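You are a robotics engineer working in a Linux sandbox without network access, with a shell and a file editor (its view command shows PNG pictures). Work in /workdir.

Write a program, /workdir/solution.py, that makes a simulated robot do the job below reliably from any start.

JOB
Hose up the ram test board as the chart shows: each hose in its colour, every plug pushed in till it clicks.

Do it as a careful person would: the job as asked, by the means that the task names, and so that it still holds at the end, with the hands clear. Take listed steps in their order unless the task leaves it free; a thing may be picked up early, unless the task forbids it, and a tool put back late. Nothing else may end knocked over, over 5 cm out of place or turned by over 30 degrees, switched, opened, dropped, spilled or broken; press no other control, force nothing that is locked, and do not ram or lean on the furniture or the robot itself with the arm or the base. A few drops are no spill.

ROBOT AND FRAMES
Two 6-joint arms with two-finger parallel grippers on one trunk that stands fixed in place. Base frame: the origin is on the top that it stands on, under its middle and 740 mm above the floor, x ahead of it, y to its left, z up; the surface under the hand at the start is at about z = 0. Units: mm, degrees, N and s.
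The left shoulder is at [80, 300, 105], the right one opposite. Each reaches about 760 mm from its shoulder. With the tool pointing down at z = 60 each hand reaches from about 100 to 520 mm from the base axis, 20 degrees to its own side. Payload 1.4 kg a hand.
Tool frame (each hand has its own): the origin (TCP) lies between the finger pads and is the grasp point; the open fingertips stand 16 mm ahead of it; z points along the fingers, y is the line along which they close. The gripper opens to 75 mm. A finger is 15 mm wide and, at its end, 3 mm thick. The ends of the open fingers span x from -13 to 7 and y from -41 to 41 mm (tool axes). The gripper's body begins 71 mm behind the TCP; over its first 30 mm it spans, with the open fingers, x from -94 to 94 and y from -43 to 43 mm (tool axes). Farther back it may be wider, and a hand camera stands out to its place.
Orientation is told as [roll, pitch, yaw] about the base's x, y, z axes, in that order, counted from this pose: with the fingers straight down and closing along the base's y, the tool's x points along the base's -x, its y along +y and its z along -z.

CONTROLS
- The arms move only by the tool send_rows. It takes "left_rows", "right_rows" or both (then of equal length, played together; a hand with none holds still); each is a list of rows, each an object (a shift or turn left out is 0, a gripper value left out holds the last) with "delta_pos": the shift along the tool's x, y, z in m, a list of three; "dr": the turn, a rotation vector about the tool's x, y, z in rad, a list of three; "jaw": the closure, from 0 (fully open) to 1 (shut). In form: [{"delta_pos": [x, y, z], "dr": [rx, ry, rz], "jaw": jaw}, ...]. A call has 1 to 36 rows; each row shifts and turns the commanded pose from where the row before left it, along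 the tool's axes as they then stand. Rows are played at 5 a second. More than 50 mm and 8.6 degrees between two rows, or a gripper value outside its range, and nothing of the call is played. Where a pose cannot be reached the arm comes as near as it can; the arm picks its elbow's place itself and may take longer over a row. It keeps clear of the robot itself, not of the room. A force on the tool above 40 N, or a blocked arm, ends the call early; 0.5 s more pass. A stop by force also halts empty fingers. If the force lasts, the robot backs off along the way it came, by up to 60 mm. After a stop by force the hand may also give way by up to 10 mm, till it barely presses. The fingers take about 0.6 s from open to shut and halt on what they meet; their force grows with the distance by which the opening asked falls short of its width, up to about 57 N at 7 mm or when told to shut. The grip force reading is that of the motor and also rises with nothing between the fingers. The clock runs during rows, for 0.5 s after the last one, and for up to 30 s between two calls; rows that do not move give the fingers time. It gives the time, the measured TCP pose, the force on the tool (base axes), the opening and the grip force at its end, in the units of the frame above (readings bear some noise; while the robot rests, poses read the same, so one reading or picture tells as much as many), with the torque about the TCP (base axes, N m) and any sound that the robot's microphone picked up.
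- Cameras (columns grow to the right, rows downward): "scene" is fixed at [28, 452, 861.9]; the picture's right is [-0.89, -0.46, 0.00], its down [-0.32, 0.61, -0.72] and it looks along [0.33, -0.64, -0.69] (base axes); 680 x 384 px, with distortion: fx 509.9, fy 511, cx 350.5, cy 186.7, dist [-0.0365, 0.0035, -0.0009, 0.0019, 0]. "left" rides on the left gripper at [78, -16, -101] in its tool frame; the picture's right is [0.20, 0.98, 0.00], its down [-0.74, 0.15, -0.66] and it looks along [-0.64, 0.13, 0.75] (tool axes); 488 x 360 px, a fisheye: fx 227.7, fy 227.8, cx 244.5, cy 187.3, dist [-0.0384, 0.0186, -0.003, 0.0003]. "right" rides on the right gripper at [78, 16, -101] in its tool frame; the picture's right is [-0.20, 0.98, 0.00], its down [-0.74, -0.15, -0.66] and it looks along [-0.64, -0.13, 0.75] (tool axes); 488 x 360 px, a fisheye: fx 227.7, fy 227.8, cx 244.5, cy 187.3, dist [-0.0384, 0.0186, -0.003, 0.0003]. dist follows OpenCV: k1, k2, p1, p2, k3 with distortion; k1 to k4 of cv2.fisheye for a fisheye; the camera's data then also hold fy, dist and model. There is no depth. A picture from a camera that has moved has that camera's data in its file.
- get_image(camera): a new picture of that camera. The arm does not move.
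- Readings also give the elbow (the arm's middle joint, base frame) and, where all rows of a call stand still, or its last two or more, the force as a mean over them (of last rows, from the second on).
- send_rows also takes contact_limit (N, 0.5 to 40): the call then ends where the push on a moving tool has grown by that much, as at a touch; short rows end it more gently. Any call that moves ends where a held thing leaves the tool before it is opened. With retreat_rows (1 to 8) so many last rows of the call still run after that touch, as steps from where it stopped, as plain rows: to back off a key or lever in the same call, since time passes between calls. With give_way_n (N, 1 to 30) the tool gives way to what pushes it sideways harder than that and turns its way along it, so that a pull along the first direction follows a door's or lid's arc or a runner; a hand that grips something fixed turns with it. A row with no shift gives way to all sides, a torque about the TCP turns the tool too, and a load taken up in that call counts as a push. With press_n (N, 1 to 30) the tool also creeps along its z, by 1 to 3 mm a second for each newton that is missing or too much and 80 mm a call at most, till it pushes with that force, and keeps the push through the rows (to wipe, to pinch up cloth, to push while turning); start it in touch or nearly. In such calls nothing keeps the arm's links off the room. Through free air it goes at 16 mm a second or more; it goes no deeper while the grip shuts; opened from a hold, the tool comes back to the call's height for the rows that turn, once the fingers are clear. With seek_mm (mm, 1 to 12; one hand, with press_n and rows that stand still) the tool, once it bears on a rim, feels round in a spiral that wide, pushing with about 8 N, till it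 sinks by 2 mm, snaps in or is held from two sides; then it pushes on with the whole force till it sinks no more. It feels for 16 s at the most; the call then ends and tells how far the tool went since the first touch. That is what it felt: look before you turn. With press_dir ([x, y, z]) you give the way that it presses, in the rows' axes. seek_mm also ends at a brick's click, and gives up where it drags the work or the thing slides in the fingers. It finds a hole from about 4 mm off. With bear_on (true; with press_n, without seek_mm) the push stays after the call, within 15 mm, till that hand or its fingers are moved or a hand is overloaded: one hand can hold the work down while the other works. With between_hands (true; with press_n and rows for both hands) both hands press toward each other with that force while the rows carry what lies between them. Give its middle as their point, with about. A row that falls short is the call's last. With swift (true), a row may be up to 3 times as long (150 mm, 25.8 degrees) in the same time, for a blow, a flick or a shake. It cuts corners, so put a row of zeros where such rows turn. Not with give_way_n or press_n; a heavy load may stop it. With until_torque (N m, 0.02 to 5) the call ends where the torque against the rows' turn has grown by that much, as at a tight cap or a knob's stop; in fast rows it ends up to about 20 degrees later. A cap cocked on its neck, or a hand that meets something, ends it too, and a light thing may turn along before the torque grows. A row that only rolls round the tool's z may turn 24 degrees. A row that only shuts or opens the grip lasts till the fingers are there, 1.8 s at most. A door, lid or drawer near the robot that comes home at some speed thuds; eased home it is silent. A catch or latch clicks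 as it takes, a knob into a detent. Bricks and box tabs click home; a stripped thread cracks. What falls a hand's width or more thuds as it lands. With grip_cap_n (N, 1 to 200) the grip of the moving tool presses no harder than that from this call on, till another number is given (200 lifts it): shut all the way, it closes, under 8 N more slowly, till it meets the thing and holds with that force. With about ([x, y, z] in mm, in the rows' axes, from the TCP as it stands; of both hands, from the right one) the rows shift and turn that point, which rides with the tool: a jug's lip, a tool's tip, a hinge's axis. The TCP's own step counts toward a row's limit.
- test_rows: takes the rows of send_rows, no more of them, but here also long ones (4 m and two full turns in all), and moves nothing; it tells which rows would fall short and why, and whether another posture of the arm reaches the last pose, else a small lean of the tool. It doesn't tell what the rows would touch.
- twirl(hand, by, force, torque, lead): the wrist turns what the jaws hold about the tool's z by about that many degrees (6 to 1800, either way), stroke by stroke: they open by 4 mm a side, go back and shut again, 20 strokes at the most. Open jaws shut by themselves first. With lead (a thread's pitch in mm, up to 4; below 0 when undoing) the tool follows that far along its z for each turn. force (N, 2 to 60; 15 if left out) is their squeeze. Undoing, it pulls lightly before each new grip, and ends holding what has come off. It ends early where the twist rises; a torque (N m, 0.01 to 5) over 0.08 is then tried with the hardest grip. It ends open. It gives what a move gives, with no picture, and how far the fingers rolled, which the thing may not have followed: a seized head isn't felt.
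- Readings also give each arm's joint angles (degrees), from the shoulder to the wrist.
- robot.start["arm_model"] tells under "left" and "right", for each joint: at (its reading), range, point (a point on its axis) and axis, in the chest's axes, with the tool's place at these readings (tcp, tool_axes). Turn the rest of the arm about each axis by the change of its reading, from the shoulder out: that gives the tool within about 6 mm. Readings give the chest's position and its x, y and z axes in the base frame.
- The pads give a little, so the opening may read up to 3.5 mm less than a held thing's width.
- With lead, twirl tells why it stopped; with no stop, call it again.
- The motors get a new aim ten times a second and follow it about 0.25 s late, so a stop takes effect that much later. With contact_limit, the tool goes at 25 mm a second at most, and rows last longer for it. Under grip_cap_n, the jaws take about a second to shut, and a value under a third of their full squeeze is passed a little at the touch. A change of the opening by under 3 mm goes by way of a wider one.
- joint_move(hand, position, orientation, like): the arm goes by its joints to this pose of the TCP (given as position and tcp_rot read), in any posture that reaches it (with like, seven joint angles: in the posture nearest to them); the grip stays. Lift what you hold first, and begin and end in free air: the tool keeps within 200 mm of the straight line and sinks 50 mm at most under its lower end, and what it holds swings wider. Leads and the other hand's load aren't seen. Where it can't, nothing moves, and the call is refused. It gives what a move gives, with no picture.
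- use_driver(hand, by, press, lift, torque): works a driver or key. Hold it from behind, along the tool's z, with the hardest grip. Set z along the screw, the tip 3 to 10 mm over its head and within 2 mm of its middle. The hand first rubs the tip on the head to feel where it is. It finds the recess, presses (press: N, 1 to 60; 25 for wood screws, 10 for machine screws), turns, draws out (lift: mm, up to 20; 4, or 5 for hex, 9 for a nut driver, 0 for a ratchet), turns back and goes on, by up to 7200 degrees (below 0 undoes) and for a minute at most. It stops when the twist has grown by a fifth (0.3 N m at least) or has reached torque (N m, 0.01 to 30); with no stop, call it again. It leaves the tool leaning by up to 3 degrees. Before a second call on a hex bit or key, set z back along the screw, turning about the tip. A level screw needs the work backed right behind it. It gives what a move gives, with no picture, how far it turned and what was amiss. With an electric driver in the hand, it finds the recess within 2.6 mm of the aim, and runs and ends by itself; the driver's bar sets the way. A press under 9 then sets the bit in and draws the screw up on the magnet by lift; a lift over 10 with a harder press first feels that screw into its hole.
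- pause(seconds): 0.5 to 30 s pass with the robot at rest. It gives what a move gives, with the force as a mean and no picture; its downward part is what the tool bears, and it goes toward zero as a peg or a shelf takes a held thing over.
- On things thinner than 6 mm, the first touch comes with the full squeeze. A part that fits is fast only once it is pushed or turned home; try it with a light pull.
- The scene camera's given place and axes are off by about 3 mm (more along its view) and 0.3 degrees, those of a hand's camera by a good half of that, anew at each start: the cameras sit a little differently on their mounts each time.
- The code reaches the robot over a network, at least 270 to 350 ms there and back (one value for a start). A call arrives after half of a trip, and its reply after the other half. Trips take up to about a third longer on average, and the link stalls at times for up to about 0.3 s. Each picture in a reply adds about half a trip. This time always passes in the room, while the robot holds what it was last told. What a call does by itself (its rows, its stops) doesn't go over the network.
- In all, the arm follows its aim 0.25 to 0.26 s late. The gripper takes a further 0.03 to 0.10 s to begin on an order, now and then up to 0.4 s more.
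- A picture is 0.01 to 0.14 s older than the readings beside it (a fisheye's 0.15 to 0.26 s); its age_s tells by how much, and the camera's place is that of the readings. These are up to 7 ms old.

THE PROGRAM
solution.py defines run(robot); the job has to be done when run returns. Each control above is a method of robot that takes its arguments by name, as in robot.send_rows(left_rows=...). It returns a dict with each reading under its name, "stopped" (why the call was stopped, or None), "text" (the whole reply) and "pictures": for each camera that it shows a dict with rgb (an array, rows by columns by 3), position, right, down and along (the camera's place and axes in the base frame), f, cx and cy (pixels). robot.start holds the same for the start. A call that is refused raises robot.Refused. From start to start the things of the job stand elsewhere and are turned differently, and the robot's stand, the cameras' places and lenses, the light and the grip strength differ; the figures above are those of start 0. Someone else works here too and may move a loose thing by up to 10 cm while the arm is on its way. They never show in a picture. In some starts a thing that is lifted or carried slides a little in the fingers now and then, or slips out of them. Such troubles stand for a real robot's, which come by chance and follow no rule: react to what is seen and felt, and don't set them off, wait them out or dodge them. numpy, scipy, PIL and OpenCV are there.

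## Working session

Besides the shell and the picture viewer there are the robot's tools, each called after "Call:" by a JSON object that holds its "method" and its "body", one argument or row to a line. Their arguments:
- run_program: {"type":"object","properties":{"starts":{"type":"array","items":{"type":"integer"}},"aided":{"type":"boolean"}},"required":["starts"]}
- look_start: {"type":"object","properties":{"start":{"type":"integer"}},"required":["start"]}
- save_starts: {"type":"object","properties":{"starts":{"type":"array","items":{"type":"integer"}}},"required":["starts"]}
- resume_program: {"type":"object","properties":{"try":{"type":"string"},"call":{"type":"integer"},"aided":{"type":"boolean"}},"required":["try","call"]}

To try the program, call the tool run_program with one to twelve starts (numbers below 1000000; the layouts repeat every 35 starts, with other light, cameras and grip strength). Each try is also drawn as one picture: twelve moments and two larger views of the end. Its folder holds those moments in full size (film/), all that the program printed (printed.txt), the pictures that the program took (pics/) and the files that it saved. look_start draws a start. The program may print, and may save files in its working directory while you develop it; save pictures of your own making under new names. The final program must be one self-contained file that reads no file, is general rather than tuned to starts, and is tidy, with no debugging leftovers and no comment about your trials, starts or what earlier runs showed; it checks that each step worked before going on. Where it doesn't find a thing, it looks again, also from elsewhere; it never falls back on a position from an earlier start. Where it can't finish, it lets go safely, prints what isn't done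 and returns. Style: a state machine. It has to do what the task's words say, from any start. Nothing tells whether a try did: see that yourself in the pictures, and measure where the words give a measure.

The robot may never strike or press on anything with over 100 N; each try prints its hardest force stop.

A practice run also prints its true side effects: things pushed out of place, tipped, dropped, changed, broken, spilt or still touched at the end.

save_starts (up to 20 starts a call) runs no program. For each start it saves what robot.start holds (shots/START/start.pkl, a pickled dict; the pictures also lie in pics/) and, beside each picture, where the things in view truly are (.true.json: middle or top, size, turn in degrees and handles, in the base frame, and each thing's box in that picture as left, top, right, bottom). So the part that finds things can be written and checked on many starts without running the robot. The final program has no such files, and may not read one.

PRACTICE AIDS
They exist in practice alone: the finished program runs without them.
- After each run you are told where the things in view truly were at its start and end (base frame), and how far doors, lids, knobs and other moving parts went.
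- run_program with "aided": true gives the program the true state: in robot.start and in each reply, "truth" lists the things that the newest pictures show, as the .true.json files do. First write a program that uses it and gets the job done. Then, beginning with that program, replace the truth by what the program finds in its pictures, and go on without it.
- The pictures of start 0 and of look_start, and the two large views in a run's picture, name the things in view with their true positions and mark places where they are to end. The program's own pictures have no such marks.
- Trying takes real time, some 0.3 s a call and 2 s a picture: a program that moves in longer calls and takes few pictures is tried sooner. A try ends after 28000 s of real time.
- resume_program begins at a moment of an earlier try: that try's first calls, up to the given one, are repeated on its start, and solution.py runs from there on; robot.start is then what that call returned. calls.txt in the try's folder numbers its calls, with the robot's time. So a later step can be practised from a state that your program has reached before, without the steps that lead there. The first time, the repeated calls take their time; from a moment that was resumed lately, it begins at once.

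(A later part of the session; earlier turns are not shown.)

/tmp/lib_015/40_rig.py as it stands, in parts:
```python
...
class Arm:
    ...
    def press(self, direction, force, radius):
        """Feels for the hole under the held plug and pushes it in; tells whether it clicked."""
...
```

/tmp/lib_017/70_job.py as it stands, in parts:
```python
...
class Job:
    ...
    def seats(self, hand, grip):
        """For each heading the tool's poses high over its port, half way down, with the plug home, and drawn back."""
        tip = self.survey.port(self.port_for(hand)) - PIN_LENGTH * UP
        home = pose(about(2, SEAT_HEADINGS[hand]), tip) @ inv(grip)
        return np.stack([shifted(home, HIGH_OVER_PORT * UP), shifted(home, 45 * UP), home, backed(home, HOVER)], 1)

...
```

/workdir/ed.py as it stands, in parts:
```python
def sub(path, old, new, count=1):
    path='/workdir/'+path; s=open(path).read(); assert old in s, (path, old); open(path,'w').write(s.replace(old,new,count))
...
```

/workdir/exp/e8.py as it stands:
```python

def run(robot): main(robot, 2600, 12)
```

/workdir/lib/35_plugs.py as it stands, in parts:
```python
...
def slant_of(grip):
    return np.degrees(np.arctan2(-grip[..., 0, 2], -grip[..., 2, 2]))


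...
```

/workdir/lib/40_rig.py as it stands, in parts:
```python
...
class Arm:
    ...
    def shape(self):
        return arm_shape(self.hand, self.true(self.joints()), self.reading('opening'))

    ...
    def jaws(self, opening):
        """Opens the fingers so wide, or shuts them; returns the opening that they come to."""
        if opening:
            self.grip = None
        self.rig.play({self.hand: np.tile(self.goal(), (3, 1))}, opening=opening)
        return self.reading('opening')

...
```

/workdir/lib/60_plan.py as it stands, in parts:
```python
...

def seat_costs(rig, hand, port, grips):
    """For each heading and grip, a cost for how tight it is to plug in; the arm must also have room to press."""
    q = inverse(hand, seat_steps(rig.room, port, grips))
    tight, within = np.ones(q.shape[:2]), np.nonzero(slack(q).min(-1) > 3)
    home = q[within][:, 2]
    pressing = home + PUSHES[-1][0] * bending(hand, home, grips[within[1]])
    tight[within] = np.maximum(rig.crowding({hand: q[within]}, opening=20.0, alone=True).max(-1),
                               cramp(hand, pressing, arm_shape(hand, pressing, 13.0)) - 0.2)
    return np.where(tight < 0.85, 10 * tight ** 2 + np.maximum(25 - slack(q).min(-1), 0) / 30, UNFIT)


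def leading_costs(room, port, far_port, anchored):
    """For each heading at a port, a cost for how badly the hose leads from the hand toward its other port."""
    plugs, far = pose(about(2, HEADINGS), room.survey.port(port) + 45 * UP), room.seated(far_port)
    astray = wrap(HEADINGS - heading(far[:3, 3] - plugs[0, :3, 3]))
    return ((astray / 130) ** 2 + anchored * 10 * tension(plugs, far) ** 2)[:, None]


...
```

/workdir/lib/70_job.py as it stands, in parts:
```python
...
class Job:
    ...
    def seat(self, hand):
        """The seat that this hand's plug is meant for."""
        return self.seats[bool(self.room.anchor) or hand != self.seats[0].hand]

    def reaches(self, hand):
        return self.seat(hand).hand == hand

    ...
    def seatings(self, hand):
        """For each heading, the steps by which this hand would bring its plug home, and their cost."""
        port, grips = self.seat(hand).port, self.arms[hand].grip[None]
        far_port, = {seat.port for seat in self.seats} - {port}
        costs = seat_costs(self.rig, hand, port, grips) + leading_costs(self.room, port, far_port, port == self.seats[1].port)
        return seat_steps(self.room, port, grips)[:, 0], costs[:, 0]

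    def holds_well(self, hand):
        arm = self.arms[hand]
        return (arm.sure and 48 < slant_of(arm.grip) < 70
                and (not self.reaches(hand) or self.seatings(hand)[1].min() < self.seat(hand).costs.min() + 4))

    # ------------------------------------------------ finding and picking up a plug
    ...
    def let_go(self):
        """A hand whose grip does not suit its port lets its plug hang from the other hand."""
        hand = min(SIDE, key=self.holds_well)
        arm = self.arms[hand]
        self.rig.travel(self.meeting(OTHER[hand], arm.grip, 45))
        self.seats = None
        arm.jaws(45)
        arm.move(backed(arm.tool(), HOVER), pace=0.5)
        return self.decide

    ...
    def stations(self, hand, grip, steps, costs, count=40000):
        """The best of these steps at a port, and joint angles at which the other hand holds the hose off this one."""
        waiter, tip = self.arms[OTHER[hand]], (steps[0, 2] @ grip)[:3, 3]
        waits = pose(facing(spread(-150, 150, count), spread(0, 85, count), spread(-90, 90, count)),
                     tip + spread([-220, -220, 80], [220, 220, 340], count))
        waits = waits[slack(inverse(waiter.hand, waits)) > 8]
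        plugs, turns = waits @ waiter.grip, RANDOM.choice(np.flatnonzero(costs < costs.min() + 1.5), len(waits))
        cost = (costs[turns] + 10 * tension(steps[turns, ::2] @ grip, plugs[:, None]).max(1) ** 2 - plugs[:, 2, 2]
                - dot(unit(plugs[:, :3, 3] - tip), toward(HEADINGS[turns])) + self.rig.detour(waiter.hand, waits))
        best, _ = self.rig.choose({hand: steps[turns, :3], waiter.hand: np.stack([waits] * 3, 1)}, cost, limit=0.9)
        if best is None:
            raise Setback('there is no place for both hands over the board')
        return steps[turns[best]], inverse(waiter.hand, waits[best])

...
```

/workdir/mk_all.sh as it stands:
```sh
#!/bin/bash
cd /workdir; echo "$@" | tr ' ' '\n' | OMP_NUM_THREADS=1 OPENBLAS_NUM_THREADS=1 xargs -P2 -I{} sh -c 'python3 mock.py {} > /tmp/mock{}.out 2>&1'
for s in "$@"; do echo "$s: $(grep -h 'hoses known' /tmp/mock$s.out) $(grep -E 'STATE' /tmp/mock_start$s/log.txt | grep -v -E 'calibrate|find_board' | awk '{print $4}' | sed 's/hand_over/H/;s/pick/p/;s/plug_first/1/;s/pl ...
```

```bash
cd /workdir && cat lib/35_plugs.py lib/90_main.py; cat exp/00_dev.py
```

```text
# ---------------------------------------------------------------- seeing plugs

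WOOD = np.array([165.0, 130.0, 90.0])
SLEEVE_MIDDLE = 31.0


def wood_colour(rgb):
    """The middle colour of the bench top in a picture, if it shows enough of it."""
    pixels = rgb[::3, ::3].reshape(-1, 3).astype(float)
    r, g, b = pixels.T
    wood = pixels[(g > 60) & (r > 1.03 * g) & (r < 1.55 * g) & (b < 0.85 * g) & (b > 0.45 * g)]
    return np.median(wood, 0) if len(wood) > 0.08 * len(pixels) else None


def shares(rgb):
    """For each hose colour, and for bare metal, how much each pixel of a balanced picture belongs to it."""
    def behind(image):
        return cv2.morphologyEx(cv2.blur(image, (3, 3)), cv2.MORPH_CLOSE, cv2.getStructuringElement(cv2.MORPH_ELLIPSE, (35, 35)))

    r, g, b = rgb.astype(np.float32).transpose(2, 0, 1)
    top, warmth = np.maximum(np.maximum(r, g), b) + 1, (r - b) / (r + b + 20)
    ground = np.clip(behind(warmth), -0.2, 0.27)
    orange = np.clip(((r - g) / (r + g + 20) - 0.15) / 0.14, 0, 1)
    blue = np.clip(((ground - warmth) / (ground + 0.5) - 0.31) / 0.31, 0, 1)
    dark = np.clip((np.log(np.minimum(behind(top), 170) / top) - 0.2) / 0.4, 0, 1)
    black = dark * np.clip((0.245 - warmth) / 0.09, 0, 1) * (1 - cv2.dilate(np.maximum(blue, orange), np.ones((3, 3))))
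    metal = np.clip((0.26 - np.abs(warmth)) / 0.13, 0, 1) * np.clip((top - 65) / 35, 0, 1)
    return {'orange': orange, 'blue': blue, 'black': black, 'metal': metal, 'shade': -np.log(np.minimum(top, 190) + 10)}


def patch(lengths, widths, radius=0.0):
    """Points on a plug: behind its tip, to its side, and toward the eye, as far as they lie on a round of that radius."""
    return np.array([[s, u, np.sqrt(max(radius ** 2 - u ** 2, 0))] for s in lengths for u in widths])


# Pairs of patches, in the hose's colour and beside it: both sides of the sleeve, both of the hose, and the sleeve's end.
PATCHES = [patch(lengths, side * np.array(widths))
           for lengths, pair in (((26, 29, 32, 35), ((2.5, 4.2, 5.5), (7.5, 9.0))), ((45, 50, 55, 60, 65), ((0.5, 2.0), (4.0, 5.6))))
           for side in (1, -1) for widths in pair]
PATCHES += [patch((23.1, 24.8), (-4, -1.3, 1.3, 4), 6.5), patch((20.9, 19.2), (-4, -1.3, 1.3, 4), 7.0)]
PATCH_POINTS = np.concatenate(PATCHES) - [SLEEVE_MIDDLE, 0, 0]
PATCH_MEANS = np.repeat(np.diag([1 / len(p) for p in PATCHES]), [len(p) for p in PATCHES], 0)
METAL_POINTS = np.concatenate([patch((3, 7), (0,), 2.2), patch((13, 16, 19), (-2.5, 2.5), 7.0)]) - [SLEEVE_MIDDLE, 0, 0]


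def features(picture, colour, centres, axes):
    """For plugs with their sleeves at these centres: the contrast of each pair of patches, and the metal's showing."""
    side = unit(np.cross(axes, picture.T[:3, 3] - centres))
    frames = np.stack([axes, side, np.cross(side, axes)], 1)
    points = centres[:, None] + PATCH_POINTS @ frames
    own = picture.sample(points, picture.shares[colour]) @ PATCH_MEANS
    contrast = own[:, ::2] - own[:, 1::2]
    if colour == 'black':  # it may stand before dark things, so any step in shade counts
        shade = picture.sample(points, picture.shares['shade']) @ PATCH_MEANS
        step = shade[:, ::2] - shade[:, 1::2]
        contrast = 1.45 * step / (np.abs(step) + [0.45, 0.45, 0.25, 0.25, 0.45]) * own[:, [0, 2, 8]].mean(1, keepdims=True)
    metal = picture.sample(centres[:, None] + METAL_POINTS @ frames, picture.shares['metal']).mean(1)
    return np.column_stack([contrast, np.clip(metal / 0.5, 0.35 * np.clip(2 * axes[:, 2] - 0.4, 0, 1), 1)])


def likeness(pictures, colour, centres, axes):
    """Near 1 for a plug that shows well in all the pictures, and about a half or less where there is none."""
    parts = np.concatenate([[features(p, colour, centres[i:i + 4000], axes[i:i + 4000]) for p in pictures]
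                            for i in range(0, len(centres), 4000)], 1)
    parts = (parts + np.sqrt(parts * parts + 0.04)) / 2
    return np.exp((np.log(parts) @ [0.2, 0.2, 0.11, 0.11, 0.2, 0.18]).mean(0))


def plug_pose(centre, axis):
    side = unit(np.cross(UP + [1e-6, 0, 0], axis))
    return pose(np.column_stack([np.cross(side, axis), side, axis]), centre - SLEEVE_MIDDLE * axis)


def score_of(pictures, colour, plug):
    return likeness(pictures, colour, along(plug, SLEEVE_MIDDLE)[None], plug[None, :3, 2])[0]


def refine(pictures, colour, plug, level=False):
    """The best pose near this one, by a shrinking random search; a level plug keeps its height."""
    freedom = np.array([1, 1, 0 if level else 1])
    mean, root = np.r_[along(plug, SLEEVE_MIDDLE), plug[:3, 2]], np.diag(np.r_[3.0 * freedom, 0.15 * freedom])
    for _ in range(10):
        tries = mean + RANDOM.normal(size=(300, 6)) @ root.T
        tries[:, 3:] = unit(tries[:, 3:])
        best = tries[np.argsort(-likeness(pictures, colour, tries[:, :3], tries[:, 3:]))[:40]]
        mean = best.mean(0)
        root = np.linalg.cholesky(np.cov(best.T) + 0.15 * root @ root.T + 1e-9 * np.eye(6))
    return plug_pose(mean[:3], unit(mean[3:]))


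def find_plugs(pictures, colour, points, axes, count, level=False):
    """Scores and poses of plugs with their sleeve near one of the points and their hose along one of the axes."""
    def filled(offsets):
        return np.min([np.concatenate([p.sample(part[:, None] + offsets @ p.T[:3, :3].T, p.shares[colour]).mean(1)
                                       for part in np.array_split(points, len(points) // 30000 + 1)])
                       for p in pictures], 0) if len(points) else np.zeros(0)

    points = points[filled(np.zeros((1, 3))) > 0.4]
    ring = toward(np.arange(0, 360, 45))
    blob = filled(4 * ring) - 0.6 * filled(14 * ring)
    points = points[np.argsort(-blob)[:min(600, (blob > 0.25).sum())]]
    if not len(points):
        return []
    scores = likeness(pictures, colour, np.repeat(points, len(axes), 0), np.tile(axes, (len(points), 1)))
    scores, found = scores.reshape(len(points), -1), []
    while len(found) < count and scores.max() > 0.25:
        i, j = np.unravel_index(scores.argmax(), scores.shape)
        plug = refine(pictures, colour, plug_pose(points[i], axes[j]), level)
        found.append((score_of(pictures, colour, plug), plug))
        scores[(norm(points - points[i]) < 8) | (norm(points - along(plug, SLEEVE_MIDDLE)) < 14)] = 0
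    return sorted(found, key=lambda item: -item[0])


def trace(pictures, colour, plug):
    """Points along the first stretch of a plug's hose, by a beam search for a thin line in all the pictures."""
    paths, ways, scores = along(plug, PLUG_LENGTH)[None, None], plug[None, :3, 2], np.zeros(1)
    for _ in range(8):
        parents = np.resize(np.arange(len(paths)), 6000)
        new = unit(ways[parents] + RANDOM.normal(0, 0.17, (len(parents), 3)))
        points = paths[parents, -1:] + new[:, None] * np.array([[4.7], [9.3], [14.0]])
        scores = scores[parents] - 2 * norm(new - ways[parents]) ** 2
        for p in pictures:
            side, image = 6 * unit(np.cross(new, p.T[:3, 3] - points[:, 1]))[:, None], p.shares[colour]
            beside = np.maximum(p.sample(points + side, image), p.sample(points - side, image))
            scores += np.maximum(p.sample(points, image) - beside, 0).mean(1)
        best = np.argsort(-scores)[:150]
        paths, ways, scores = np.concatenate([paths[parents], points], 1)[best], new[best], scores[best]
    return paths[:30].mean(0)


def clutter(picture, plug):
    """How much of the places for the fingers, on both sides of a lying plug, is taken by hoses."""
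    places = apply(plug, [[4, side * y, s] for side in (1, -1) for y in (11, 14, 17) for s in (16, 21, 26, 31)])
    return sum(picture.sample(places[None], picture.shares[colour]).mean() for colour in ('orange', 'blue', 'black'))


def hidden(picture, points, room):
    """Whether each point lies outside the picture, or behind something."""
    eye, off = picture.T[:3, 3], picture.project(points) - picture.centre
    outside = (norm(off) > 0.485 * picture.rgb.shape[1]) | (off[..., 1] < 3 - picture.centre[1])
    centres, radii = (np.concatenate(parts) for parts in zip(*picture.arms))
    far = norm(centres - eye) > radii + 25
    return outside | (room.leeway(points, eye + 0 * points, (centres[far], radii[far]), 12) < 1)


# ---------------------------------------------------------------- holding plugs

BITE, HOVER = 29.0, 55.0
SLANTS = np.arange(55.0, 64.1, 3.0)  # at others, the hand's body meets the hose or its camera the table
SLANT_COSTS = np.abs(SLANTS - 61) / 4
HEADINGS = np.arange(-180.0, 180.0, 5.0)


def grip_at(slant, depth=7.0):
    """A plug's pose in the tool's frame. When the plug stands upright, the fingers lean by slant from straight down."""
    R = np.swapaxes(facing(0, slant), -1, -2)
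    return pose(R, np.array([-5, 0, depth]) - BITE * R[..., 2])


def squeezed(grip):
    """The pose that a plug between the open fingers takes when they shut, with its x pointing away from the hand."""
    R = facing(0, slant_of(grip)).T @ about(2, 180 * (slant_of(grip) < 0))
    return pose(R, along(grip, BITE) * [1, 0, 1] - BITE * R[:, 2])


def slant_of(grip):
    return np.degrees(np.arctan2(-grip[..., 0, 2], -grip[..., 2, 2]))


def holding(plugs, headings, grip):
    """Tool poses that hold plugs with this grip, turned about the plugs' axes."""
    return plugs @ pose(about(2, headings), np.zeros(3)) @ inv(grip)


def approaches(plug, headings, slants, depth, upright=0.0):
    """Tool poses on the way to a plug: hovering, close to it, and round it. Upright eases the slant farther off."""
    ease = np.clip(90 * np.sign(slants) - slants, -upright, upright)
    return np.stack([backed(holding(plug, headings, grip_at(slants + ease, depth)), HOVER),
                     holding(plug, headings, grip_at(slants + ease / 4, depth) @ pose(np.eye(3), np.multiply.outer(
                         np.sign(slants), [20, 0, 0]))),
                     holding(plug, headings, grip_at(slants, depth))], -3)


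def bulge(hand, plug, hose):
    """For each heading and slant, a cost for how near a hand that takes this plug comes to the points of its hose."""
    points, balls = apply(inv(holding(plug, HEADINGS[:, None], grip_at(SLANTS))), hose), hand_balls(hand, 40.0)
    return (np.maximum(11 - ball_distance(points, balls[:, :3], balls[:, 3]).min(-1), 0) / 5) ** 2


def twist(plugs, far_headings, finals, span):
    """By how much a hose ends up twisted that hangs from these plugs and is taken by its far plug at these headings.

    Finals are the headings that the near and the far plug end with, and span that of the way between their ports."""
    start = heading(leaning(plugs))
    across = (toward(start + 90)[..., None, :] @ plugs[..., :3, :3])[..., 0, :]
    return wrap(finals[0] + heading(across) - start - 90) + wrap(finals[1] - far_headings) - 2 * wrap(span - start)


def run(robot):
    Job(robot).run()


import os, time, pickle, re, traceback
np.set_printoptions(precision=1, suppress=True, linewidth=200)
START = int(re.findall(r'start(\d+)', os.getcwd())[-1]) if 'start' in os.getcwd() else 0
LOGF = open('log.txt', 'a'); SPY = None; PICS = {}; T0 = time.time()
def log(*a):
    print(f'[{SPY.n} {SPY.t:.0f}]' if SPY else '', *a, file=LOGF, flush=True)
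class Spy:
    def __init__(s, robot):
        global SPY; SPY = s
        s.robot = robot; s.start = robot.start; s.Refused = robot.Refused; s.truth = robot.start.get('truth') or []; s.n = 0; s.t = 0; s.keys = set(robot.start)
    def __getattr__(s, name):
        def call(**kw):
            s.n += 1
            try: r = getattr(s.robot, name)(**kw)
            except s.Refused as e: log('   REFUSED', name, str(e)[:200]); raise
            s.t = r.get('t') or s.t
            if r.get('truth'): s.truth = r['truth']
            new = {k: r[k] for k in r if k not in s.keys and 'joints allow' not in k and k != 'taken' and 'mean force' not in k and 'stop' not in k and 'first touch' not in k and str(r[k]) != 'snap'}
            if new or r.get('stopped') and 'seek_mm' not in kw: log('   call', name, (r.get('stopped') or '')[:90], str(new)[:300])
            s.last = r
            return r
        return call
def plugs(colour=''):
    return sorted([t for t in SPY.truth if t['name'].endswith('hose plug') and t['name'].startswith(colour)], key=lambda t: t['centre'][0])
def brief(ps): return [([int(v) for v in t['centre']], int(t['yaw']), t['tilt']) for t in ps]
_look = Rig.look; TAG = ['']
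def look(self, hand, reach=12):
    p = _look(self, hand, reach)
    PICS[SPY.n] = dict({k: v for k, v in p.__dict__.items() if k not in ('rgb', 'shares')}, tag=TAG[0], x=self.survey.x.copy(), truth=SPY.truth, mounts=self.survey.mounts)
    p.n = SPY.n; pickle.dump(PICS, open('pics.pkl', 'wb'))
    a = self.arms[hand]
    if p.ports and np.abs(self.survey.wobble / Survey.WOBBLE).max() > 2.5 or TAG[0] == 'calibrate' and not p.ports: log('look', hand, TAG[0], p.ports, self.survey.x[:3], self.survey.wobble if p.ports else '', 'lag', a.joints() - a.aim)
    return p
Rig.look = look
def explain(rig, joints):
    out = []
    for hand, q in joints.items():
        c, r, room, T = arm_shape(hand, q, rig.arms[hand].reading('opening')); o = OTHER[hand]
        oc, orad, _, _ = arm_shape(o, joints.get(o, rig.arms[o].goal()), rig.arms[o].reading('opening'))
        for name, d in (('hard', rig.room.hard(c[:-2]) - r[:-2]), ('arm', ball_distance(c[:-2], oc, orad) - r[:-2]), ('soft', rig.room.soft(c[:-2]) - r[:-2]), ('own', ball_distance(c[:HAND], c[HAND + NEAR_LINKS + 1:], r[HAND + NEAR_LINKS + 1:]) - r[:HAND])):
            if d.min() < 15: out.append(f'{name} {d.min():.0f}@{d.argmin()}')
        out.append(f'{hand} {q.round()} tcp {T[:3, 3].round()} slack {slack(q):.0f};')
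    shapes = {h: arm_shape(h, joints.get(h, a.goal()), a.reading('opening')) for h, a in rig.arms.items()}
    return ' '.join(out) + f' crowd {rig.crowding(joints):.2f} hose {rig.hose_crowding(joints, shapes, False):.2f} cramp {max(cramp(h, q, shapes[h]) for h, q in joints.items()):.2f}'
_route = Rig.route
def route(self, goals):
    try: way = _route(self, goals)
    except Setback:
        log('NO ROUTE from', explain(self, {h: self.arms[h].goal() for h in goals}), '\n   to', explain(self, goals))
        import sys; L = sys.exc_info()[2].tb_next.tb_frame.f_locals
        for a, b in zip(L['way'], L['way'][1:]):
            ln = L['line'](a, b); t = L['tight'](ln, 0); log('   edge', len(ln), explain(self, dict(zip(goals, ln[t.argmax()]))))
        raise
    Q = {h: np.concatenate([np.linspace(a[h], b[h], 15) for a, b in zip(way, way[1:])]) for h in goals}; t = self.crowding(Q); i = t.argmax()
    if t[i] > max(0.55, t[0] + 0.05, t[-1] + 0.05): log('   tight way', TAG[0], f'{i}/{len(t)} ends {t[0]:.2f} {t[-1]:.2f}', explain(self, {h: q[i] for h, q in Q.items()}))
    return way
Rig.route = route

JOB = None
def parts_of(job): return dict(job=job, rig=job.rig, survey=job.survey, room=job.room, left=job.arms['left'], right=job.arms['right'])
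def snapshot(job, name):
    D = {k: {a: v for a, v in o.__dict__.items() if a not in ('rig', 'arms', 'survey', 'room', 'robot')} for k, o in parts_of(job).items()}
    D['rig']['state'] = {k: v for k, v in job.rig.state.items() if k != 'pictures'}
    for k in ('seats', 'hung'):
        v = D['job'][k]; D['job'][k] = v and ([tuple(s) for s in v] if k == 'seats' else tuple(v))
    pickle.dump((name, D, SPY.t, SPY.truth), open(f'snap_{SPY.n}.pkl', 'wb'))
def restore(robot, run, n):
    name, D, t, truth = pickle.load(open(f'/workdir/runs/{run}/snap_{n}.pkl', 'rb'))
    robot.start = pickle.load(open('/workdir/shots/0/start.pkl', 'rb')); job = Job(robot); robot.keys |= set(robot.start); robot.n = n; robot.t = t; robot.truth = truth
    for k, o in parts_of(job).items(): o.__dict__.update(D[k])
    job.seats = job.seats and [Seat(*s) for s in job.seats]; job.hung = job.hung and Hung(*job.hung)
    FOOT.update({h: job.survey.foot(h, job.survey.x) for h in SIDE})
    first = [getattr(job, name)]; decide = job.decide
    def once(): return first.pop() if first else decide()
    once.__name__ = 'decide'; job.decide = once
    return job
def main(robot, limit=1e9, patience=6, resume=None):
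    global JOB, PATIENCE, LIMIT
    robot = Spy(robot); job = JOB = restore(robot, *resume) if resume else Job(robot)
    PATIENCE = patience; LIMIT = limit + robot.t
    try: job.run()
    except TimeoutError: pass
    except Exception: log(traceback.format_exc())
    log('END left', len(job.hoses), 'real', round(time.time() - T0), 'cpu', round(time.process_time()))
def traced(name):
    f = getattr(Job, name)
    def g(self, *a, **k):
        TAG[0] = name; t = time.process_time()
        if name not in ('plan', 'find_board', 'calibrate'): snapshot(self, name)
        if name not in ('search', 'plan'): log('STATE', name, self.hoses[0] if self.hoses else '', self.holders(), self.room.anchor or '')
        try: return f(self, *a, **k)
        except (Setback, SPY.Refused) as e: log('  SETBACK', name, str(e)[:150], 'line', [fr.lineno for fr in traceback.extract_tb(e.__traceback__)][1:], [fr.name for fr in traceback.extract_tb(e.__traceback__)][2:]); raise
    g.__name__ = name; setattr(Job, name, g)
for _n in 'find_board calibrate plan search pick hand_over let_go plug_first plug_second lay_down retake unplug check finish'.split(): traced(_n)
def near_truth(plug):
    c = along(plug, 21); ps = plugs()
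    if not ps: return ''
    t = min(ps, key=lambda t: norm(c - t['centre'])); return f"truth {t['name'][:5]} {np.array(t['centre']) - c} tilt {t['tilt']} yaw {t['yaw']}"
_inspect = Job.inspect
def inspect(self, hand, guess, radius):
    log('  inspect', hand, along(guess, 21), f'hd {heading(guess[:3, 2]):.0f}')
    try: plug, pictures = _inspect(self, hand, guess, radius)
    except Setback: log('  lost; truth', brief(plugs(self.colour))); raise
    log('  found', along(plug, 21), 'off', along(plug, 21) - along(guess, 21), f'hd {heading(plug[:3, 2]):.0f} tilt {np.degrees(np.arccos(plug[2, 2])):.0f} scores', [round(float(score_of([p], self.colour, plug)), 2) for p in pictures], near_truth(plug))
    for p in pictures: PICS[p.n]['plug'] = plug
    if self.rig.dangling: P = self.held(); log(f'  held {P[:3, 3]} x_z {P[2, 0]:.2f} rise {np.degrees(np.arcsin(P[2, 2])):.0f} drift', (plug[:3, 3] - hanging(P)[0]) @ about(2, heading(leaning(P))))
    return plug, pictures
Job.inspect = inspect
_refine = refine
def refine(pictures, colour, plug, level=False):
    out = _refine(pictures, colour, plug, level)
    if len(pictures) == 4 or len(pictures) == 1 and TAG[0] == 'pick': PICS[pictures[-1].n]['plug'] = out; log('  exact', along(out, 21) - along(plug, 21), f'{np.degrees(norm(out[:3, 2] - plug[:3, 2])):.1f}', [round(float(score_of([p], colour, out)), 2) for p in pictures])
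    return out
_take = Job.take
def take(self, hand, plug, pictures, tool, opening):
    try: _take(self, hand, plug, pictures, tool, opening)
    finally:
        a = self.arms[hand]; T = a.tool()
        log('  take', hand, 'op', a.reading('opening'), f'hd {heading(T[:3, 1]) - 90:.0f}', '' if a.grip is None else f'slant {slant_of(a.grip):.0f} at {along(a.grip, BITE)} tipz {apply(T, [[-13, 0, 16], [7, 0, 16]])[:, 2].min():.1f} crowd {self.rig.crowding({hand: a.goal()}, reaching=True):.2f}')
        if a.grip is not None and len(self.holders()) == 2 and TAG[0] == 'hand_over':
            o = self.arms[OTHER[hand]]; P = o.tool() @ o.grip; log(f'  twist {130 * self.twist_cost(o.hand, P, heading(T[:3, 2])) ** .5:.0f} holder at {P[:3, 3]} rise {np.degrees(np.arcsin(P[2, 2])):.0f} hd {heading(P[:3, 2]):.0f}')
Job.take = take
def tipstate(arm, truth=False):
    port = JOB.survey.port(JOB.seat(arm.hand).port); P = arm.tool() @ arm.grip; R = about(2, heading(arm.tool()[:3, 2]))
    s = f"{(P[:3, 3] - port) @ R} lean {np.degrees(P[:3, 2] @ R)[:2]} op {arm.reading('opening')} {SPY.last.get('heard') or ''}"
    if truth and plugs():
        SPY.get_image(camera=arm.hand); t = min(plugs(), key=lambda t: norm(along(P, 21) - t['centre'])); s += f" truth {(t['centre'] - along(P, 21)) @ R} z {t['centre'][2]} tilt {t['tilt']}"
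    return s
_feel, _push, _sync = Arm.feel, Arm.push, Arm.sync
def feel(self, plug, radius, rows):
    log('  PORT', JOB.seat(self.hand).port, self.hand, f'hd {heading(self.tool()[:3, 2]):.0f} slant {slant_of(self.grip):.0f} hover', tipstate(self, True), '|', explain(self.rig, {self.hand: self.goal()}))
    _feel(self, plug, radius, rows); log('   felt', radius, tipstate(self))
def push(self, plug, force, tilt):
    _push(self, plug, force, tilt); log('   push', force, tipstate(self, 'snap' not in str(SPY.last.get('heard'))))
def sync(self):
    was, q, t = self.adrift, self.joints(), SPY.t; _sync(self)
    if was: log('   sync', self.hand, self.joints() - q, round(SPY.t - t, 1))
Arm.feel, Arm.push, Arm.sync = feel, push, sync

_choose = Rig.choose
def choose(self, poses, cost, limit=0.7, **options):
    out = _choose(self, poses, cost, limit, **options)
    import sys; who = sys._getframe(1).f_code.co_name
    if out[0] is None and who in ('stations', 'meeting', 'approach', 'hoist', 'view', 'rest') + WATCH:
        if not len(cost): log('  NO CANDIDATES', who); return out
        J = {h: inverse(h, T if T.ndim == 4 else T[:, None]) for h, T in poses.items()}; sl = np.min([slack(q).min(1) for q in J.values()], 0); ok = np.flatnonzero(sl > 10 - 8 * limit)[:1500]
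        if not len(ok): log('  NO CHOICE', who, 'best slack', sl.max().round(1), {h: q[sl.argmax()][slack(q[sl.argmax()]).argmin()] for h, q in J.items()}); return out
        t = self.crowding({h: q[ok] for h, q in J.items()}, **options); i = t.max(1).argmin()
        log('  NO CHOICE', who, len(ok), t[i].round(2).tolist(), explain(self, {h: q[ok[i], t[i].argmax()] for h, q in J.items()}))
    return out
Rig.choose = choose; WATCH = ()

_make_plan = make_plan
def make_plan(rig, hoses, colours):
    order, seats = _make_plan(rig, hoses, colours)
    log('PLAN', [h[1] for h in order], [f'{s.hand} {s.port} hd {HEADINGS[s.costs.min(1).argmin()]:.0f} c {s.costs.min():.1f}' for s in seats]); return order, seats
_trace = trace; HOSE = [None]
def trace(pictures, colour, plug):
    HOSE[0] = out = _trace(pictures, colour, plug)
    for p in pictures: PICS[p.n]['hose'] = out
    return out
_approach = Job.approach
def approach(self, hand, plug, costs, opening):
    steps, cost = _approach(self, hand, plug, costs, opening)
    if steps is not None:
        b = hand_balls(hand, 40.); log(f'  approach cost {cost:.1f} clear {ball_distance(apply(inv(steps[2]), HOSE[0]), b[:, :3], b[:, 3]).min() - 3:.0f} bulge {norm(apply(inv(plug), HOSE[0][-1])[:2]):.0f} slant {slant_of(inv(steps[2]) @ plug):.0f} tight {self.rig.crowding({hand: inverse(hand, steps)}, reaching=True, opening=opening).max():.2f}')
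    return steps, cost
Job.approach = approach
_stations = Job.stations
def stations(self, hand, grip, steps, costs):
    st, wait = _stations(self, hand, grip, steps, costs); o = self.arms[OTHER[hand]]; P = forward(o.hand, wait) @ o.grip; H = st[2] @ grip
    log(f'  wait at {(P[:3, 3] - H[:3, 3]) @ H[:3, :3]} axis {P[:3, 2] @ H[:3, :3]} tension {tension(st[:3] @ grip, P[None] + 0 * st[:3]).max():.2f}', explain(self.rig, {hand: inverse(hand, st[2]), o.hand: wait})); return st, wait
Job.stations = stations
_is_bare = is_bare
def is_bare(picture, port):
    out = _is_bare(picture, port); i = norm(apply(JOB.survey.board(), PORT_POINTS) - port).argmin()
    if out != JOB.room.free[i]: log('   port', list(PORTS)[i], 'BARE' if out else 'free but not seen so')
    return out
_play = Rig.play; DQ = []
def play(self, paths, opening=None, **options):
    n = {h: len(a.barred) for h, a in self.arms.items()}
    try: _play(self, paths, opening, **options)
    except Setback:
        for h in paths:
            if len(self.arms[h].barred) > n[h] or 'force' in (SPY.last.get('stopped') or '') or 'block' in (SPY.last.get('stopped') or ''):
                log('   CUT', explain(self, {h: self.arms[h].goal()}), 'path', paths[h][::max(len(paths[h]) // 4, 1)].round().tolist(), 'other', self.arms[OTHER[h]].goal(), 'F', self.arms[h].reading('force'))
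        raise
    for h in paths: a = self.arms[h]; DQ.append((h, a.joints(), a.aim, a.reading('force'), a.reading('moment')))
    pickle.dump(DQ, open('dq.pkl', 'wb'))
    if SPY.t > LIMIT: raise TimeoutError
Rig.play = play; LIMIT = 1e9
```

```bash
cd /workdir && sed -n 258,315p lib/70_job.py; cat q44.py; cat ed.py; cat mock.py | head -150
```

```text
        if abs(exact[2, 2]) < 0.2 and abs((self.room.resting(sleeve) - sleeve)[2]) < 7:
            flat = plug_pose(self.room.resting(along(exact, SLEEVE_MIDDLE)), unit(exact[:3, 2] * [1, 1, 0]))
            exact = refine([near], self.colour, flat, level=True)
        if score_of([near], self.colour, exact) < 0.5:
            raise Setback(f'the {self.colour} plug has moved')
        R = turn(np.degrees(np.cross(plug[:3, 2], exact[:3, 2])))
        hover, close, there = pose(R, along(exact, BITE) - R @ along(plug, BITE)) @ steps
        bias = arm.settle(close, opening=opening)
        arm.move(shifted(there, bias), pace=0.15, shake=0.3)
        grip = squeezed(inv(arm.tool()) @ exact)
        if not PLUG_GRIP < arm.jaws(0) < MORE_THAN_PLUG:
            arm.jaws(opening)
            arm.move(close, hover, pace=0.5)
            raise Setback('the fingers did not shut on the plug alone')
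        arm.grip, arm.sure = grip, True

    def pick(self):
        rig, (hand, guess) = self.rig, self.chosen
        self.forget(guess)
        self.unseen = np.maximum(self.unseen, self.likely() * (norm(self.cells - guess[:3, 3]) < 100))
        rig.rest(OTHER[hand])
        plug, pictures = self.inspect(hand, guess, 45)
        steps, _ = self.grasp(hand, plug)
        if steps is None:
            raise Setback('the plug cannot be reached')
        self.take(hand, plug, pictures, steps, 27.0)
        self.unseen = np.maximum(self.unseen, self.likely() * (norm(self.cells - along(plug, 150)) < 260))
        self.arms[hand].move(*steps[1::-1], pace=0.4)
        self.hoist(hand, along(plug, 130))
        return self.decide

    def high_poses(self, hand, count):
        """Random tool poses in which a hose would hang free from this hand, with the poses of its plug.

        Once it is known how the hose hangs, they keep the hand's tilt, and some are its present pose."""
        now = forward(hand, self.arms[hand].goal())
        tools = pose(facing(spread(-150, 150, count), spread(-20, 85, count), spread(-100, 100, count)),
                     spread([50, -560, 200], [480, 420, 400], count))
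        if self.rig.drift is not None:
            tools[:, :3, :3] = about(2, spread(-120, 120, count)) @ now[:3, :3]
            tools[:count // 500] = now
        tools = tools[slack(inverse(hand, tools)) > 7]
        plugs = tools @ self.arms[hand].grip
        return tools[plugs[:, 2, 0] < 0.05], plugs[plugs[:, 2, 0] < 0.05]

    def hoist(self, hand, place):
        """Lifts a hose over the place where it lies, so that its far end is dragged along its own line."""
        rig = self.rig
        tools, plugs = self.high_poses(hand, 60000)
        cost = norm(hanging(plugs)[0] - place - 30 * UP) / 30 + 2 * rig.detour(hand, tools)
        rig.dangling = hand
        best, _ = rig.choose({hand: tools}, cost)
        rig.dangling = None
        if best is not None:
            rig.travel({hand: inverse(hand, tools[best])})

    # ------------------------------------------------ getting both plugs into the hands

from dev import *
class Rb:
    class Refused(Exception): pass
    start=pickle.load(open('/workdir/shots/0/start.pkl','rb'))
def rig_for(B,links):
    rig=Rig(Rb); rig.survey.x[:2]=B; rig.room.board_found(); rig.room.links=links
    for a in rig.arms.values(): a.doubt=0
    return rig
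def terms(rig,hand,port,hd,sl,op=20.):
    g=grip_at(np.array([sl])); st=seat_steps(rig.room,port,g)[list(HEADINGS).index(hd),0]; q=inverse(hand,st); sh=arm_shape(hand,q,op)
    hard=rig.room.hard(sh.centres[:,:-2])-sh.radii[:-2]; soft=rig.room.soft(sh.centres[:,:-2])-sh.radii[:-2]; pr=q[2]+18*bending(hand,q[2],g[0])
    print(hand,port,hd,sl,'hard',(1-hard/sh.room[:-2]).max(1),hard.argmin(1),'soft',soft.min(1),'cramp',cramp(hand,q,sh),'press',cramp(hand,pr,arm_shape(hand,pr,13.)).round(2),q[2].round(),pr.round())
if __name__=='__main__':
    rig=rig_for((230,-120),[('OUT','P'),('TAIL2','A2')])
    for sl in (55.,57.5,58.,58.5,61.): 
        for op in (20.,13.5): terms(rig,'left','B2',-75.,sl,op)
    c=seat_costs(rig,'left','B2',grip_at(SLANTS)); print(np.c_[HEADINGS,c][c.min(1)<50])
    rig=rig_for((242,-22),[('OUT','P'),('TAIL2','A2'),('TAIL1','A1')])
    c=seat_costs(rig,'right','B1',grip_at(SLANTS)); print(np.c_[HEADINGS,c][c.min(1)<50])
    for op in (20.,13.5): terms(rig,'right','B1',100.,61.,op)
def sub(path, old, new, count=1):
    path='/workdir/'+path; s=open(path).read(); assert old in s, (path, old); open(path,'w').write(s.replace(old,new,count))
def swap(path, start, end, new):
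    path='/workdir/'+path; s=open(path).read(); a=s.index(start); b=s.index(end,a) if end else len(s); open(path,'w').write(s[:a]+new+s[b:])
"""Kinematic mock: no pictures, the survey learns the true board at once."""
import sys,os,pickle,json,glob,runpy,numpy as np
st=int(sys.argv[1]); os.makedirs(f'/tmp/mock_start{st}',exist_ok=True); os.chdir(f'/tmp/mock_start{st}')
if os.path.exists('log.txt'): os.remove('log.txt')
G={}; exec(compile(open("/workdir/solution.py").read(),"/workdir/solution.py","exec"),G); globals().update({k:v for k,v in G.items() if not k.startswith('__')})
BOARDS={**{k:(230,-120) for k in(7,34)},28:(228,-166),29:(242,-22),8:(284,-169),26:(284,-169),0:(385,-270),30:(385,-270),6:(385,-215),33:(385,-215),18:(340,-226),**{k:(383,-70) for k in(4,21,24,32)},31:(380,-120),**{k:(338,-122) for k in(16,17,25)},1:(336,-166)}
B=BOARDS.get(st%35,(385,30))
class Mock:
    class Refused(Exception): pass
    def __init__(s):
        s.start=pickle.load(open(f'/workdir/shots/{st%35}/start.pkl','rb')); s.t=0
        s.start['truth']=list({(t['name'],tuple(t['centre'])):t for f in glob.glob(f'/workdir/shots/{st%35}/pics/*.true.json') for t in json.load(open(f))['things']}.values())
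        s.T={h:forward(h,np.delete(s.start[h+'_joint angles'],2)) for h in SIDE}; s.o={h:75 for h in SIDE}
        s.M={h:inv(s.T[h])@Picture(s.start['pictures'][h]).T for h in SIDE}
    def rep(s):
        r=dict(s.start,t=round(s.t,1),stopped=None,text='',pictures={})
        for h in SIDE: r[h+'_joint angles']=np.insert(inverse(h,s.T[h]),2,0).tolist(); r[h+'_opening']=s.o[h]; r[h+'_position']=s.T[h][:3,3].tolist()
        return r
    def send_rows(s,**kw):
        for h in SIDE:
            rows=kw.get(h+'_rows',[]); assert len(rows)<=36
            for r in rows:
                d=np.array(r.get('delta_pos',[0,0,0]))*1000; a=np.degrees(r.get('dr',[0,0,0])); assert norm(d)<50 and norm(a)<8.6,(d,a)
                s.T[h]=nudged(s.T[h],np.r_[a,d])
                if slack(inverse(h,s.T[h]))<-2: log('LIMIT',h,inverse(h,s.T[h]))
                if 'jaw' in r: assert 0<=r['jaw']<=1; s.o[h]=max(75*(1-r['jaw']),13.5)
            n=len(rows) or locals().get('n',0)
        s.t+=.8+.2*n; r=s.rep()
        fault(s,r)
        if sys._getframe(5).f_code.co_name=='push' or sys._getframe(4).f_code.co_name=='push': r['heard']='snap'
        return r
    def joint_move(s,**kw): s.t+=1; return s.rep()
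    def pause(s,seconds): s.t+=seconds; return s.rep()
    def get_image(s,camera):
        p=dict(s.start['pictures'][camera]); s.t+=.4
        if camera in SIDE:
            T=s.T[camera]@s.M[camera]; p.update(position=T[:3,3],right=T[:3,0],down=T[:3,1],along=T[:3,2],rgb=p['rgb']*0+100)
        return dict(stopped=None,pictures={camera:p},truth=s.start['truth'])
def learn(self,hand,q,picture,free,reach):
    picture.T=self.camera(hand,q,self.x); uv=picture.project(PORT_POINTS[free]+[*B,0]); n=int(((uv[:,1]>5)&(uv[:,1]<150)&(abs(uv[:,0]-244)<190)).sum())
    if n<(7 if reach>100 else 3): return 0
    self.x[:2]=B; return n
Survey.wobble=0; Survey.learn=learn
if os.path.exists('/workdir/mock_extra.py'): exec(open('/workdir/mock_extra.py').read())
m=Mock(); run(m); print('mock ok',st,round(m.t))
```

```bash
cd /workdir && python3 q44.py; sed -n 1,60p lib/20_survey.py; cat mock_extra.py
```

```text
left B2 -75.0 55.0 hard [-6.27 -3.38  0.48 -2.28] [43  2  8  0] soft [-17.6  -31.84 -25.67 -19.68] cramp [-3.41 -3.52 -1.8  -2.74] press -0.65 [ 79.  26. 102.  -3.  93.   2.] [ 79.  33. 108.  16.  92.   2.]
left B2 -75.0 55.0 hard [-6.27 -3.38  0.68 -2.38] [43  2  8  0] soft [-15.59 -31.84 -25.67 -19.49] cramp [-3.41 -3.52 -1.98 -2.91] press -0.65 [ 79.  26. 102.  -3.  93.   2.] [ 79.  33. 108.  16.  92.   2.]
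left B2 -75.0 57.5 hard [-6.12 -3.08  0.68 -1.44] [43  5  8  0] soft [-18.49 -32.6  -24.49 -18.93] cramp [-3.47 -3.55 -1.74 -2.63] press -0.86 [ 79.  25. 105.  -8.  93.   2.] [ 79.  33. 112.  12.  93.   2.]
left B2 -75.0 57.5 hard [-6.12 -3.08  0.9  -1.55] [43  5  8  0] soft [-16.09 -32.6  -24.49 -16.75] cramp [-3.47 -3.55 -1.88 -2.8 ] press -0.86 [ 79.  25. 105.  -8.  93.   2.] [ 79.  33. 112.  12.  93.   2.]
left B2 -75.0 58.0 hard [-6.08 -2.96  0.72 -1.28] [43  5  8  0] soft [-18.64 -32.77 -24.12 -18.66] cramp [-3.48 -3.55 -1.73 -2.61] press -0.9 [ 79.  25. 106.  -9.  93.   2.] [ 79.  33. 112.  11.  93.   2.]
left B2 -75.0 58.0 hard [-6.08 -2.96  0.94 -1.39] [43  5  8  0] soft [-16.29 -32.77 -24.12 -16.52] cramp [-3.48 -3.55 -1.85 -2.78] press -0.9 [ 79.  25. 106.  -9.  93.   2.] [ 79.  33. 112.  11.  93.   2.]
left B2 -75.0 58.5 hard [-6.02 -2.85  0.76 -1.11] [43  5  8  0] soft [-18.79 -33.06 -24.97 -18.34] cramp [-3.49 -3.55 -1.72 -2.59] press -0.94 [ 79.  25. 106. -10.  93.   2.] [ 79.  32. 113.  10.  93.   2.]
left B2 -75.0 58.5 hard [-6.02 -2.85  0.99 -1.23] [43  5  8  0] soft [-16.5  -33.06 -24.97 -16.23] cramp [-3.49 -3.55 -1.82 -2.76] press -0.94 [ 79.  25. 106. -10.  93.   2.] [ 79.  32. 113.  10.  93.   2.]
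left B2 -75.0 61.0 hard [-5.56 -2.29  0.97 -0.33] [43 43  8  0] soft [-19.92 -33.7  -29.43 -15.96] cramp [-3.53 -3.55 -1.65 -2.48] press -1.15 [ 79.  25. 109. -15.  93.   2.] [ 79.  32. 116.   6.  93.   2.]
left B2 -75.0 61.0 hard [-5.56 -2.29  1.21 -0.46] [43 43  8  0] soft [-17.49 -33.7  -29.43 -14.92] cramp [-3.53 -3.55 -1.68 -2.65] press -1.15 [ 79.  25. 109. -15.  93.   2.] [ 79.  32. 116.   6.  93.   2.]
[[-110.      5.77   99.     99.     99.  ]
 [ -80.      5.81   99.     99.     99.  ]
 [ -75.      4.85    5.24   99.     99.  ]
 [ -70.      5.77   99.     99.     99.  ]]
[[ 20.     4.45  99.    99.    99.  ]
 [ 25.     6.45  99.    99.    99.  ]
 [100.     5.11   5.03   5.08   6.91]
 [105.     5.21   5.24  99.    99.  ]
 [110.     5.77  99.    99.    99.  ]]
right B1 100.0 61.0 hard [-7.04 -3.18  0.61 -0.54] [15  5  8  0] soft [-34.36 -29.93 -28.94 -14.46] cramp [-2.21 -2.12 -1.54 -1.44] press 0.87 [ 38. -23. 153.  10.  40. -42.] [ 38. -20. 158.  22.  50. -42.]
right B1 100.0 61.0 hard [-7.04 -3.18  0.9  -0.19] [15  5  8  0] soft [-32.63 -29.93 -28.94 -14.14] cramp [-2.21 -2.12 -1.54 -1.44] press 0.87 [ 38. -23. 153.  10.  40. -42.] [ 38. -20. 158.  22.  50. -42.]

# ---------------------------------------------------------------- the board, and the arms' true poses

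PORTS = {'NOSE1': (55, 107, 41), 'TAIL1': (55, 27, 41), 'TAIL2': (55, -27, 41), 'NOSE2': (55, -107, 41), 'OUT': (-55, 145, 43),
         'P': (-55, 55, 43), 'A1': (-55, 13, 43), 'B1': (-55, -29, 43), 'A2': (-55, -71, 43), 'B2': (-55, -113, 43)}
PORT_POINTS = np.array(list(PORTS.values()), float)
PORT_HEIGHT = PORT_POINTS[:, 2].mean()


def ring_kernel(inner, outer, step):
    n = int(14 / step)
    r = np.hypot(*np.mgrid[-n:n + 1, -n:n + 1]) * step
    k = np.clip((r - inner) / step + 0.5, 0, 1) * np.clip((outer - r) / step + 0.5, 0, 1)
    return (k / k.sum()).astype(np.float32)


def find_rings(picture, T, grid):
    """Centres of the brass rings of free ports on a level grid, as seen from the camera pose T."""
    step = norm(grid[0, 1] - grid[0, 0])
    im = picture.sample(grid, T=T)
    yellow = ((im[..., 0] + im[..., 1]) / 2 - im[..., 2]) / (cv2.blur(im.mean(2), (int(25 / step),) * 2) + 25)

    def mean(image, inner, outer):
        return cv2.filter2D(image, -1, ring_kernel(inner, outer, step))

    ring, hole = mean(yellow, 4.2, 7.8), mean(yellow, -1, 3)
    score = ring - 0.25 * hole - 0.75 * mean(yellow, 10, 13)
    clutter = np.sqrt(np.maximum(mean(yellow ** 2, 10.5, 13) - mean(yellow, 10.5, 13) ** 2, 0))
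    peaks = (score == cv2.dilate(score, np.ones((11, 11)))) & (score - clutter > 0.04) & (ring - hole > 0.01)
    i, j = np.array(np.nonzero(peaks[1:-1, 1:-1])) + 1
    centres = grid[i, j]
    for before, after, axis in ((score[i - 1, j], score[i + 1, j], grid[1, 0] - grid[0, 0]),
                                (score[i, j - 1], score[i, j + 1], grid[0, 1] - grid[0, 0])):
        centres = centres + np.outer((before - after) / np.minimum(before - 2 * score[i, j] + after, -1e-9) / 2, axis)
    return centres


def is_bare(picture, port):
    """Whether the port at this place shows brass all round a dark hole."""
    centres = level_grid(port, 3, 3, 0.75).reshape(-1, 1, 3)
    ring, hole = (picture.sample(centres + radius * toward(np.arange(0, 360, 30))) for radius in (5.8, 1.0))
    yellow = ((ring[..., 0] + ring[..., 1]) / 2 - ring[..., 2]) / (ring.mean(-1) + 25)
    return ((yellow.min(1) > 0.165) & (np.sort(ring[..., 1], 1)[:, 1] > 1.08 * (hole[..., 1].mean(1) + 10))).any()


def match_rings(rings, ports, reach):
    """For each port the ring that it is in the best near-rigid fit (or -1), and the fit's score."""
    seen, model = rings[:, 0] + 1j * rings[:, 1], ports[:, 0] + 1j * ports[:, 1]
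    pairs = np.argwhere(np.abs(seen[:, None] - model) < reach)
    best, match = 0.0, np.full(len(ports), -1)
    for n, (i, j) in enumerate(pairs):
        for k, l in pairs[:n]:
            scale = (seen[i] - seen[k]) / (model[j] - model[l]) if j != l else 0
            if abs(scale - 1) < 0.2:
                d = np.abs(((model - model[j]) * scale + seen[i])[:, None] - seen)
                score = np.exp(-(d.min(1) / 7) ** 2).sum() - 0.3 * abs(seen[i] - model[j]) / reach
                if score > best:
                    best, match = score, np.where(d.min(1) < 9, d.argmin(1), -1)
    return match, best

# oracle world for the kinematic mock
W={'loose':[], 'free':None}
for t in {tuple(t['centre']):t for t in Mock().start['truth'] if t['name'].endswith('air hose')}.values():
    c=np.array(t['corners'],float); i,j=np.unravel_index(norm(c[:,None]-c).argmax(),(4,4)); ax=unit((c[j]-c[i])*[1,1,0])
    if not any(h[0]==t['name'].split()[0] and norm(h[1][0][:3,3]+h[1][1][:3,3]-c[i]-c[j])<25 for h in W['loose']):
        W['loose'].append((t['name'].split()[0],[plug_pose(c[i]*[1,1,0]+7.5*UP-11*ax,ax),plug_pose(c[j]*[1,1,0]+7.5*UP+11*ax,-ax)]))
def world(colour):
    J=G['JOB']; out=[p for c,ps in W['loose'] if c==colour for p in ps]
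    if J.rig.dangling: a=J.arms[J.rig.dangling]; out.append(pose(np.eye(3),hanging(a.tool()@a.grip,np.array([30,-45,15]))[0]))
    if J.room.reached_for: out.append(pose(np.eye(3),J.room.seated(J.room.anchor)[:3,3]))
    if W['free'] is not None and colour==J.colour: out.append(W['free'])
    return out
def find_plugs(pictures,colour,points,axes,count,level=False):
    return [(0.9,p) for p in world(colour) if len(points) and norm((points-along(p,31))[:,:2 if len(pictures)==1 else 3]).min()<6]
G['find_plugs']=find_plugs; G['_refine']=lambda pictures,colour,plug,level=False: plug; G['score_of']=lambda *a: 0.9; G['clutter']=lambda *a: 0
_t=G['_take']
def _take(self,hand,plug,*a):
    _t(self,hand,plug,*a); W['loose']=[h for h in W['loose'] if min(norm(p[:3,3]-plug[:3,3]) for p in h[1])>1]; W['free']=None
G['_take']=_take
_ld=Job.lay_down
def lay_down(self):
    r=_ld(self); W['free']=self.chosen[1]; return r
Job.lay_down=lay_down
G['_trace']=lambda pictures,colour,plug: along(plug,np.linspace(42,154,25)[:,None])+np.linspace(0,1,25)[:,None]**2*np.random.normal(0,12,3)
FAULT=os.environ.get('FAULT',''); W['n']=0; W['bare']=set()
def fault(s,r):
    J=G['JOB']; tag=G['TAG'][0]
    if tag=='plug_second' and J.holders() and len(J.room.links)==2 and not W['n']:
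        h=J.holders()[0]
        if FAULT=='slip': W['n']=1; s.o[h]=r[h+'_opening']=0
        if FAULT=='slide': W['n']=1; s.o[h]=r[h+'_opening']=4.6
        if FAULT=='pop': W['n']=1; r['heard']='pop'; W['bare']={J.room.links[0][0]}
def _is_bare(picture,port):
    J=G['JOB']; i=norm(apply(J.survey.board(),PORT_POINTS)-port).argmin(); name=list(PORTS)[i]
    if J.room.free[i]: W['bare'].discard(name)
    return J.room.free[i] or name in W['bare']
G['_is_bare']=_is_bare
_up=Job.unplug
def unplug(self): W['bare']=set(); return _up(self)
Job.unplug=unplug
G['shares']=lambda rgb:None; G['pickle']=type('P',(),{'dump':staticmethod(lambda *a:None)}); G['PATIENCE']=5
if len(W['loose'])!=5: print('hoses known',[h[0] for h in W['loose']])
```

```bash
cd /workdir && cp -r lib /tmp/lib_018pre && python3 - <<'E'
from ed import *
sub('lib/60_plan.py','''def seat_costs(rig, hand, port, grips):
    """For each heading and grip, a cost for how tight it is to plug in; the arm must also have room to press."""''','''def seat_costs(rig, hand, port, grips, limit=0.85):
    """For each heading and grip, a cost for how tight it is to plug in; the arm must also have room to press."""''')
sub('lib/60_plan.py','opening=20.0, alone=True','opening=13.5, alone=True')
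sub('lib/60_plan.py','np.where(tight < 0.85, 10','np.where(tight < limit, 10')
sub('lib/60_plan.py','tight, within = np.ones(q.shape[:2]), ','tight, within = np.full(q.shape[:2], 2.0), ')
sub('lib/70_job.py','''        costs = seat_costs(self.rig, hand, port, grips) + leading_costs(self.room, port, far_port, port == self.seats[1].port)
''','''        costs = seat_costs(self.rig, hand, port, grips, 1.0)
        costs += leading_costs(self.room, port, far_port, port == self.seats[1].port)
''')
sub('lib/70_job.py','''        arm = self.arms[hand]
        return (arm.sure and 48 < slant_of(arm.grip) < 70
                and (not self.reaches(hand) or self.seatings(hand)[1].min() < self.seat(hand).costs.min() + 4))
''','''        """Whether a hand's grip suits its port; with each setback, less is asked of it."""
        arm, bearable = self.arms[hand], self.seat(hand).costs.min() + 4 + self.setbacks
        return arm.sure and 48 < slant_of(arm.grip) < 70 and (not self.reaches(hand) or self.seatings(hand)[1].min() < bearable)
''')
sub('lib/70_job.py','''        self.seats = None
        arm.jaws(45)''','''        self.seats, self.setbacks = None, self.setbacks + 1
        arm.jaws(45)''')
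sub('lib/70_job.py','np.stack([waits] * 3, 1)}, cost, limit=0.9)','np.stack([waits] * 3, 1)}, cost, limit=1.0)')
E
echo '
def run(robot): main(robot, 1900, 12)' > exp/e8.py; ./mk.sh e8; time ./mk_all.sh 7 28
```

```text
7:  pH12pHHHLGH12pHLGH12pHLGH12F [473 1509] END left 1 real 257 cpu 256
      1 SETBACK hand_over there is no free way for the arm line [1578, 1887, 18, 1447, 1077, 1818, 1072] ['take', '_ta
     11 SETBACK search no blue plug is to be seen within reach line [1405] []
28:  pH12pHLGH12pH12pH12ppHLGH12CF [337 1113] END left 0 real 119 cpu 118
      1 SETBACK pick the orange plug is not where it was expected line [1471, 1873, 1441] ['inspect', 'inspect']
real	4m18.315s
user	6m11.281s
sys	0m3.065s
```

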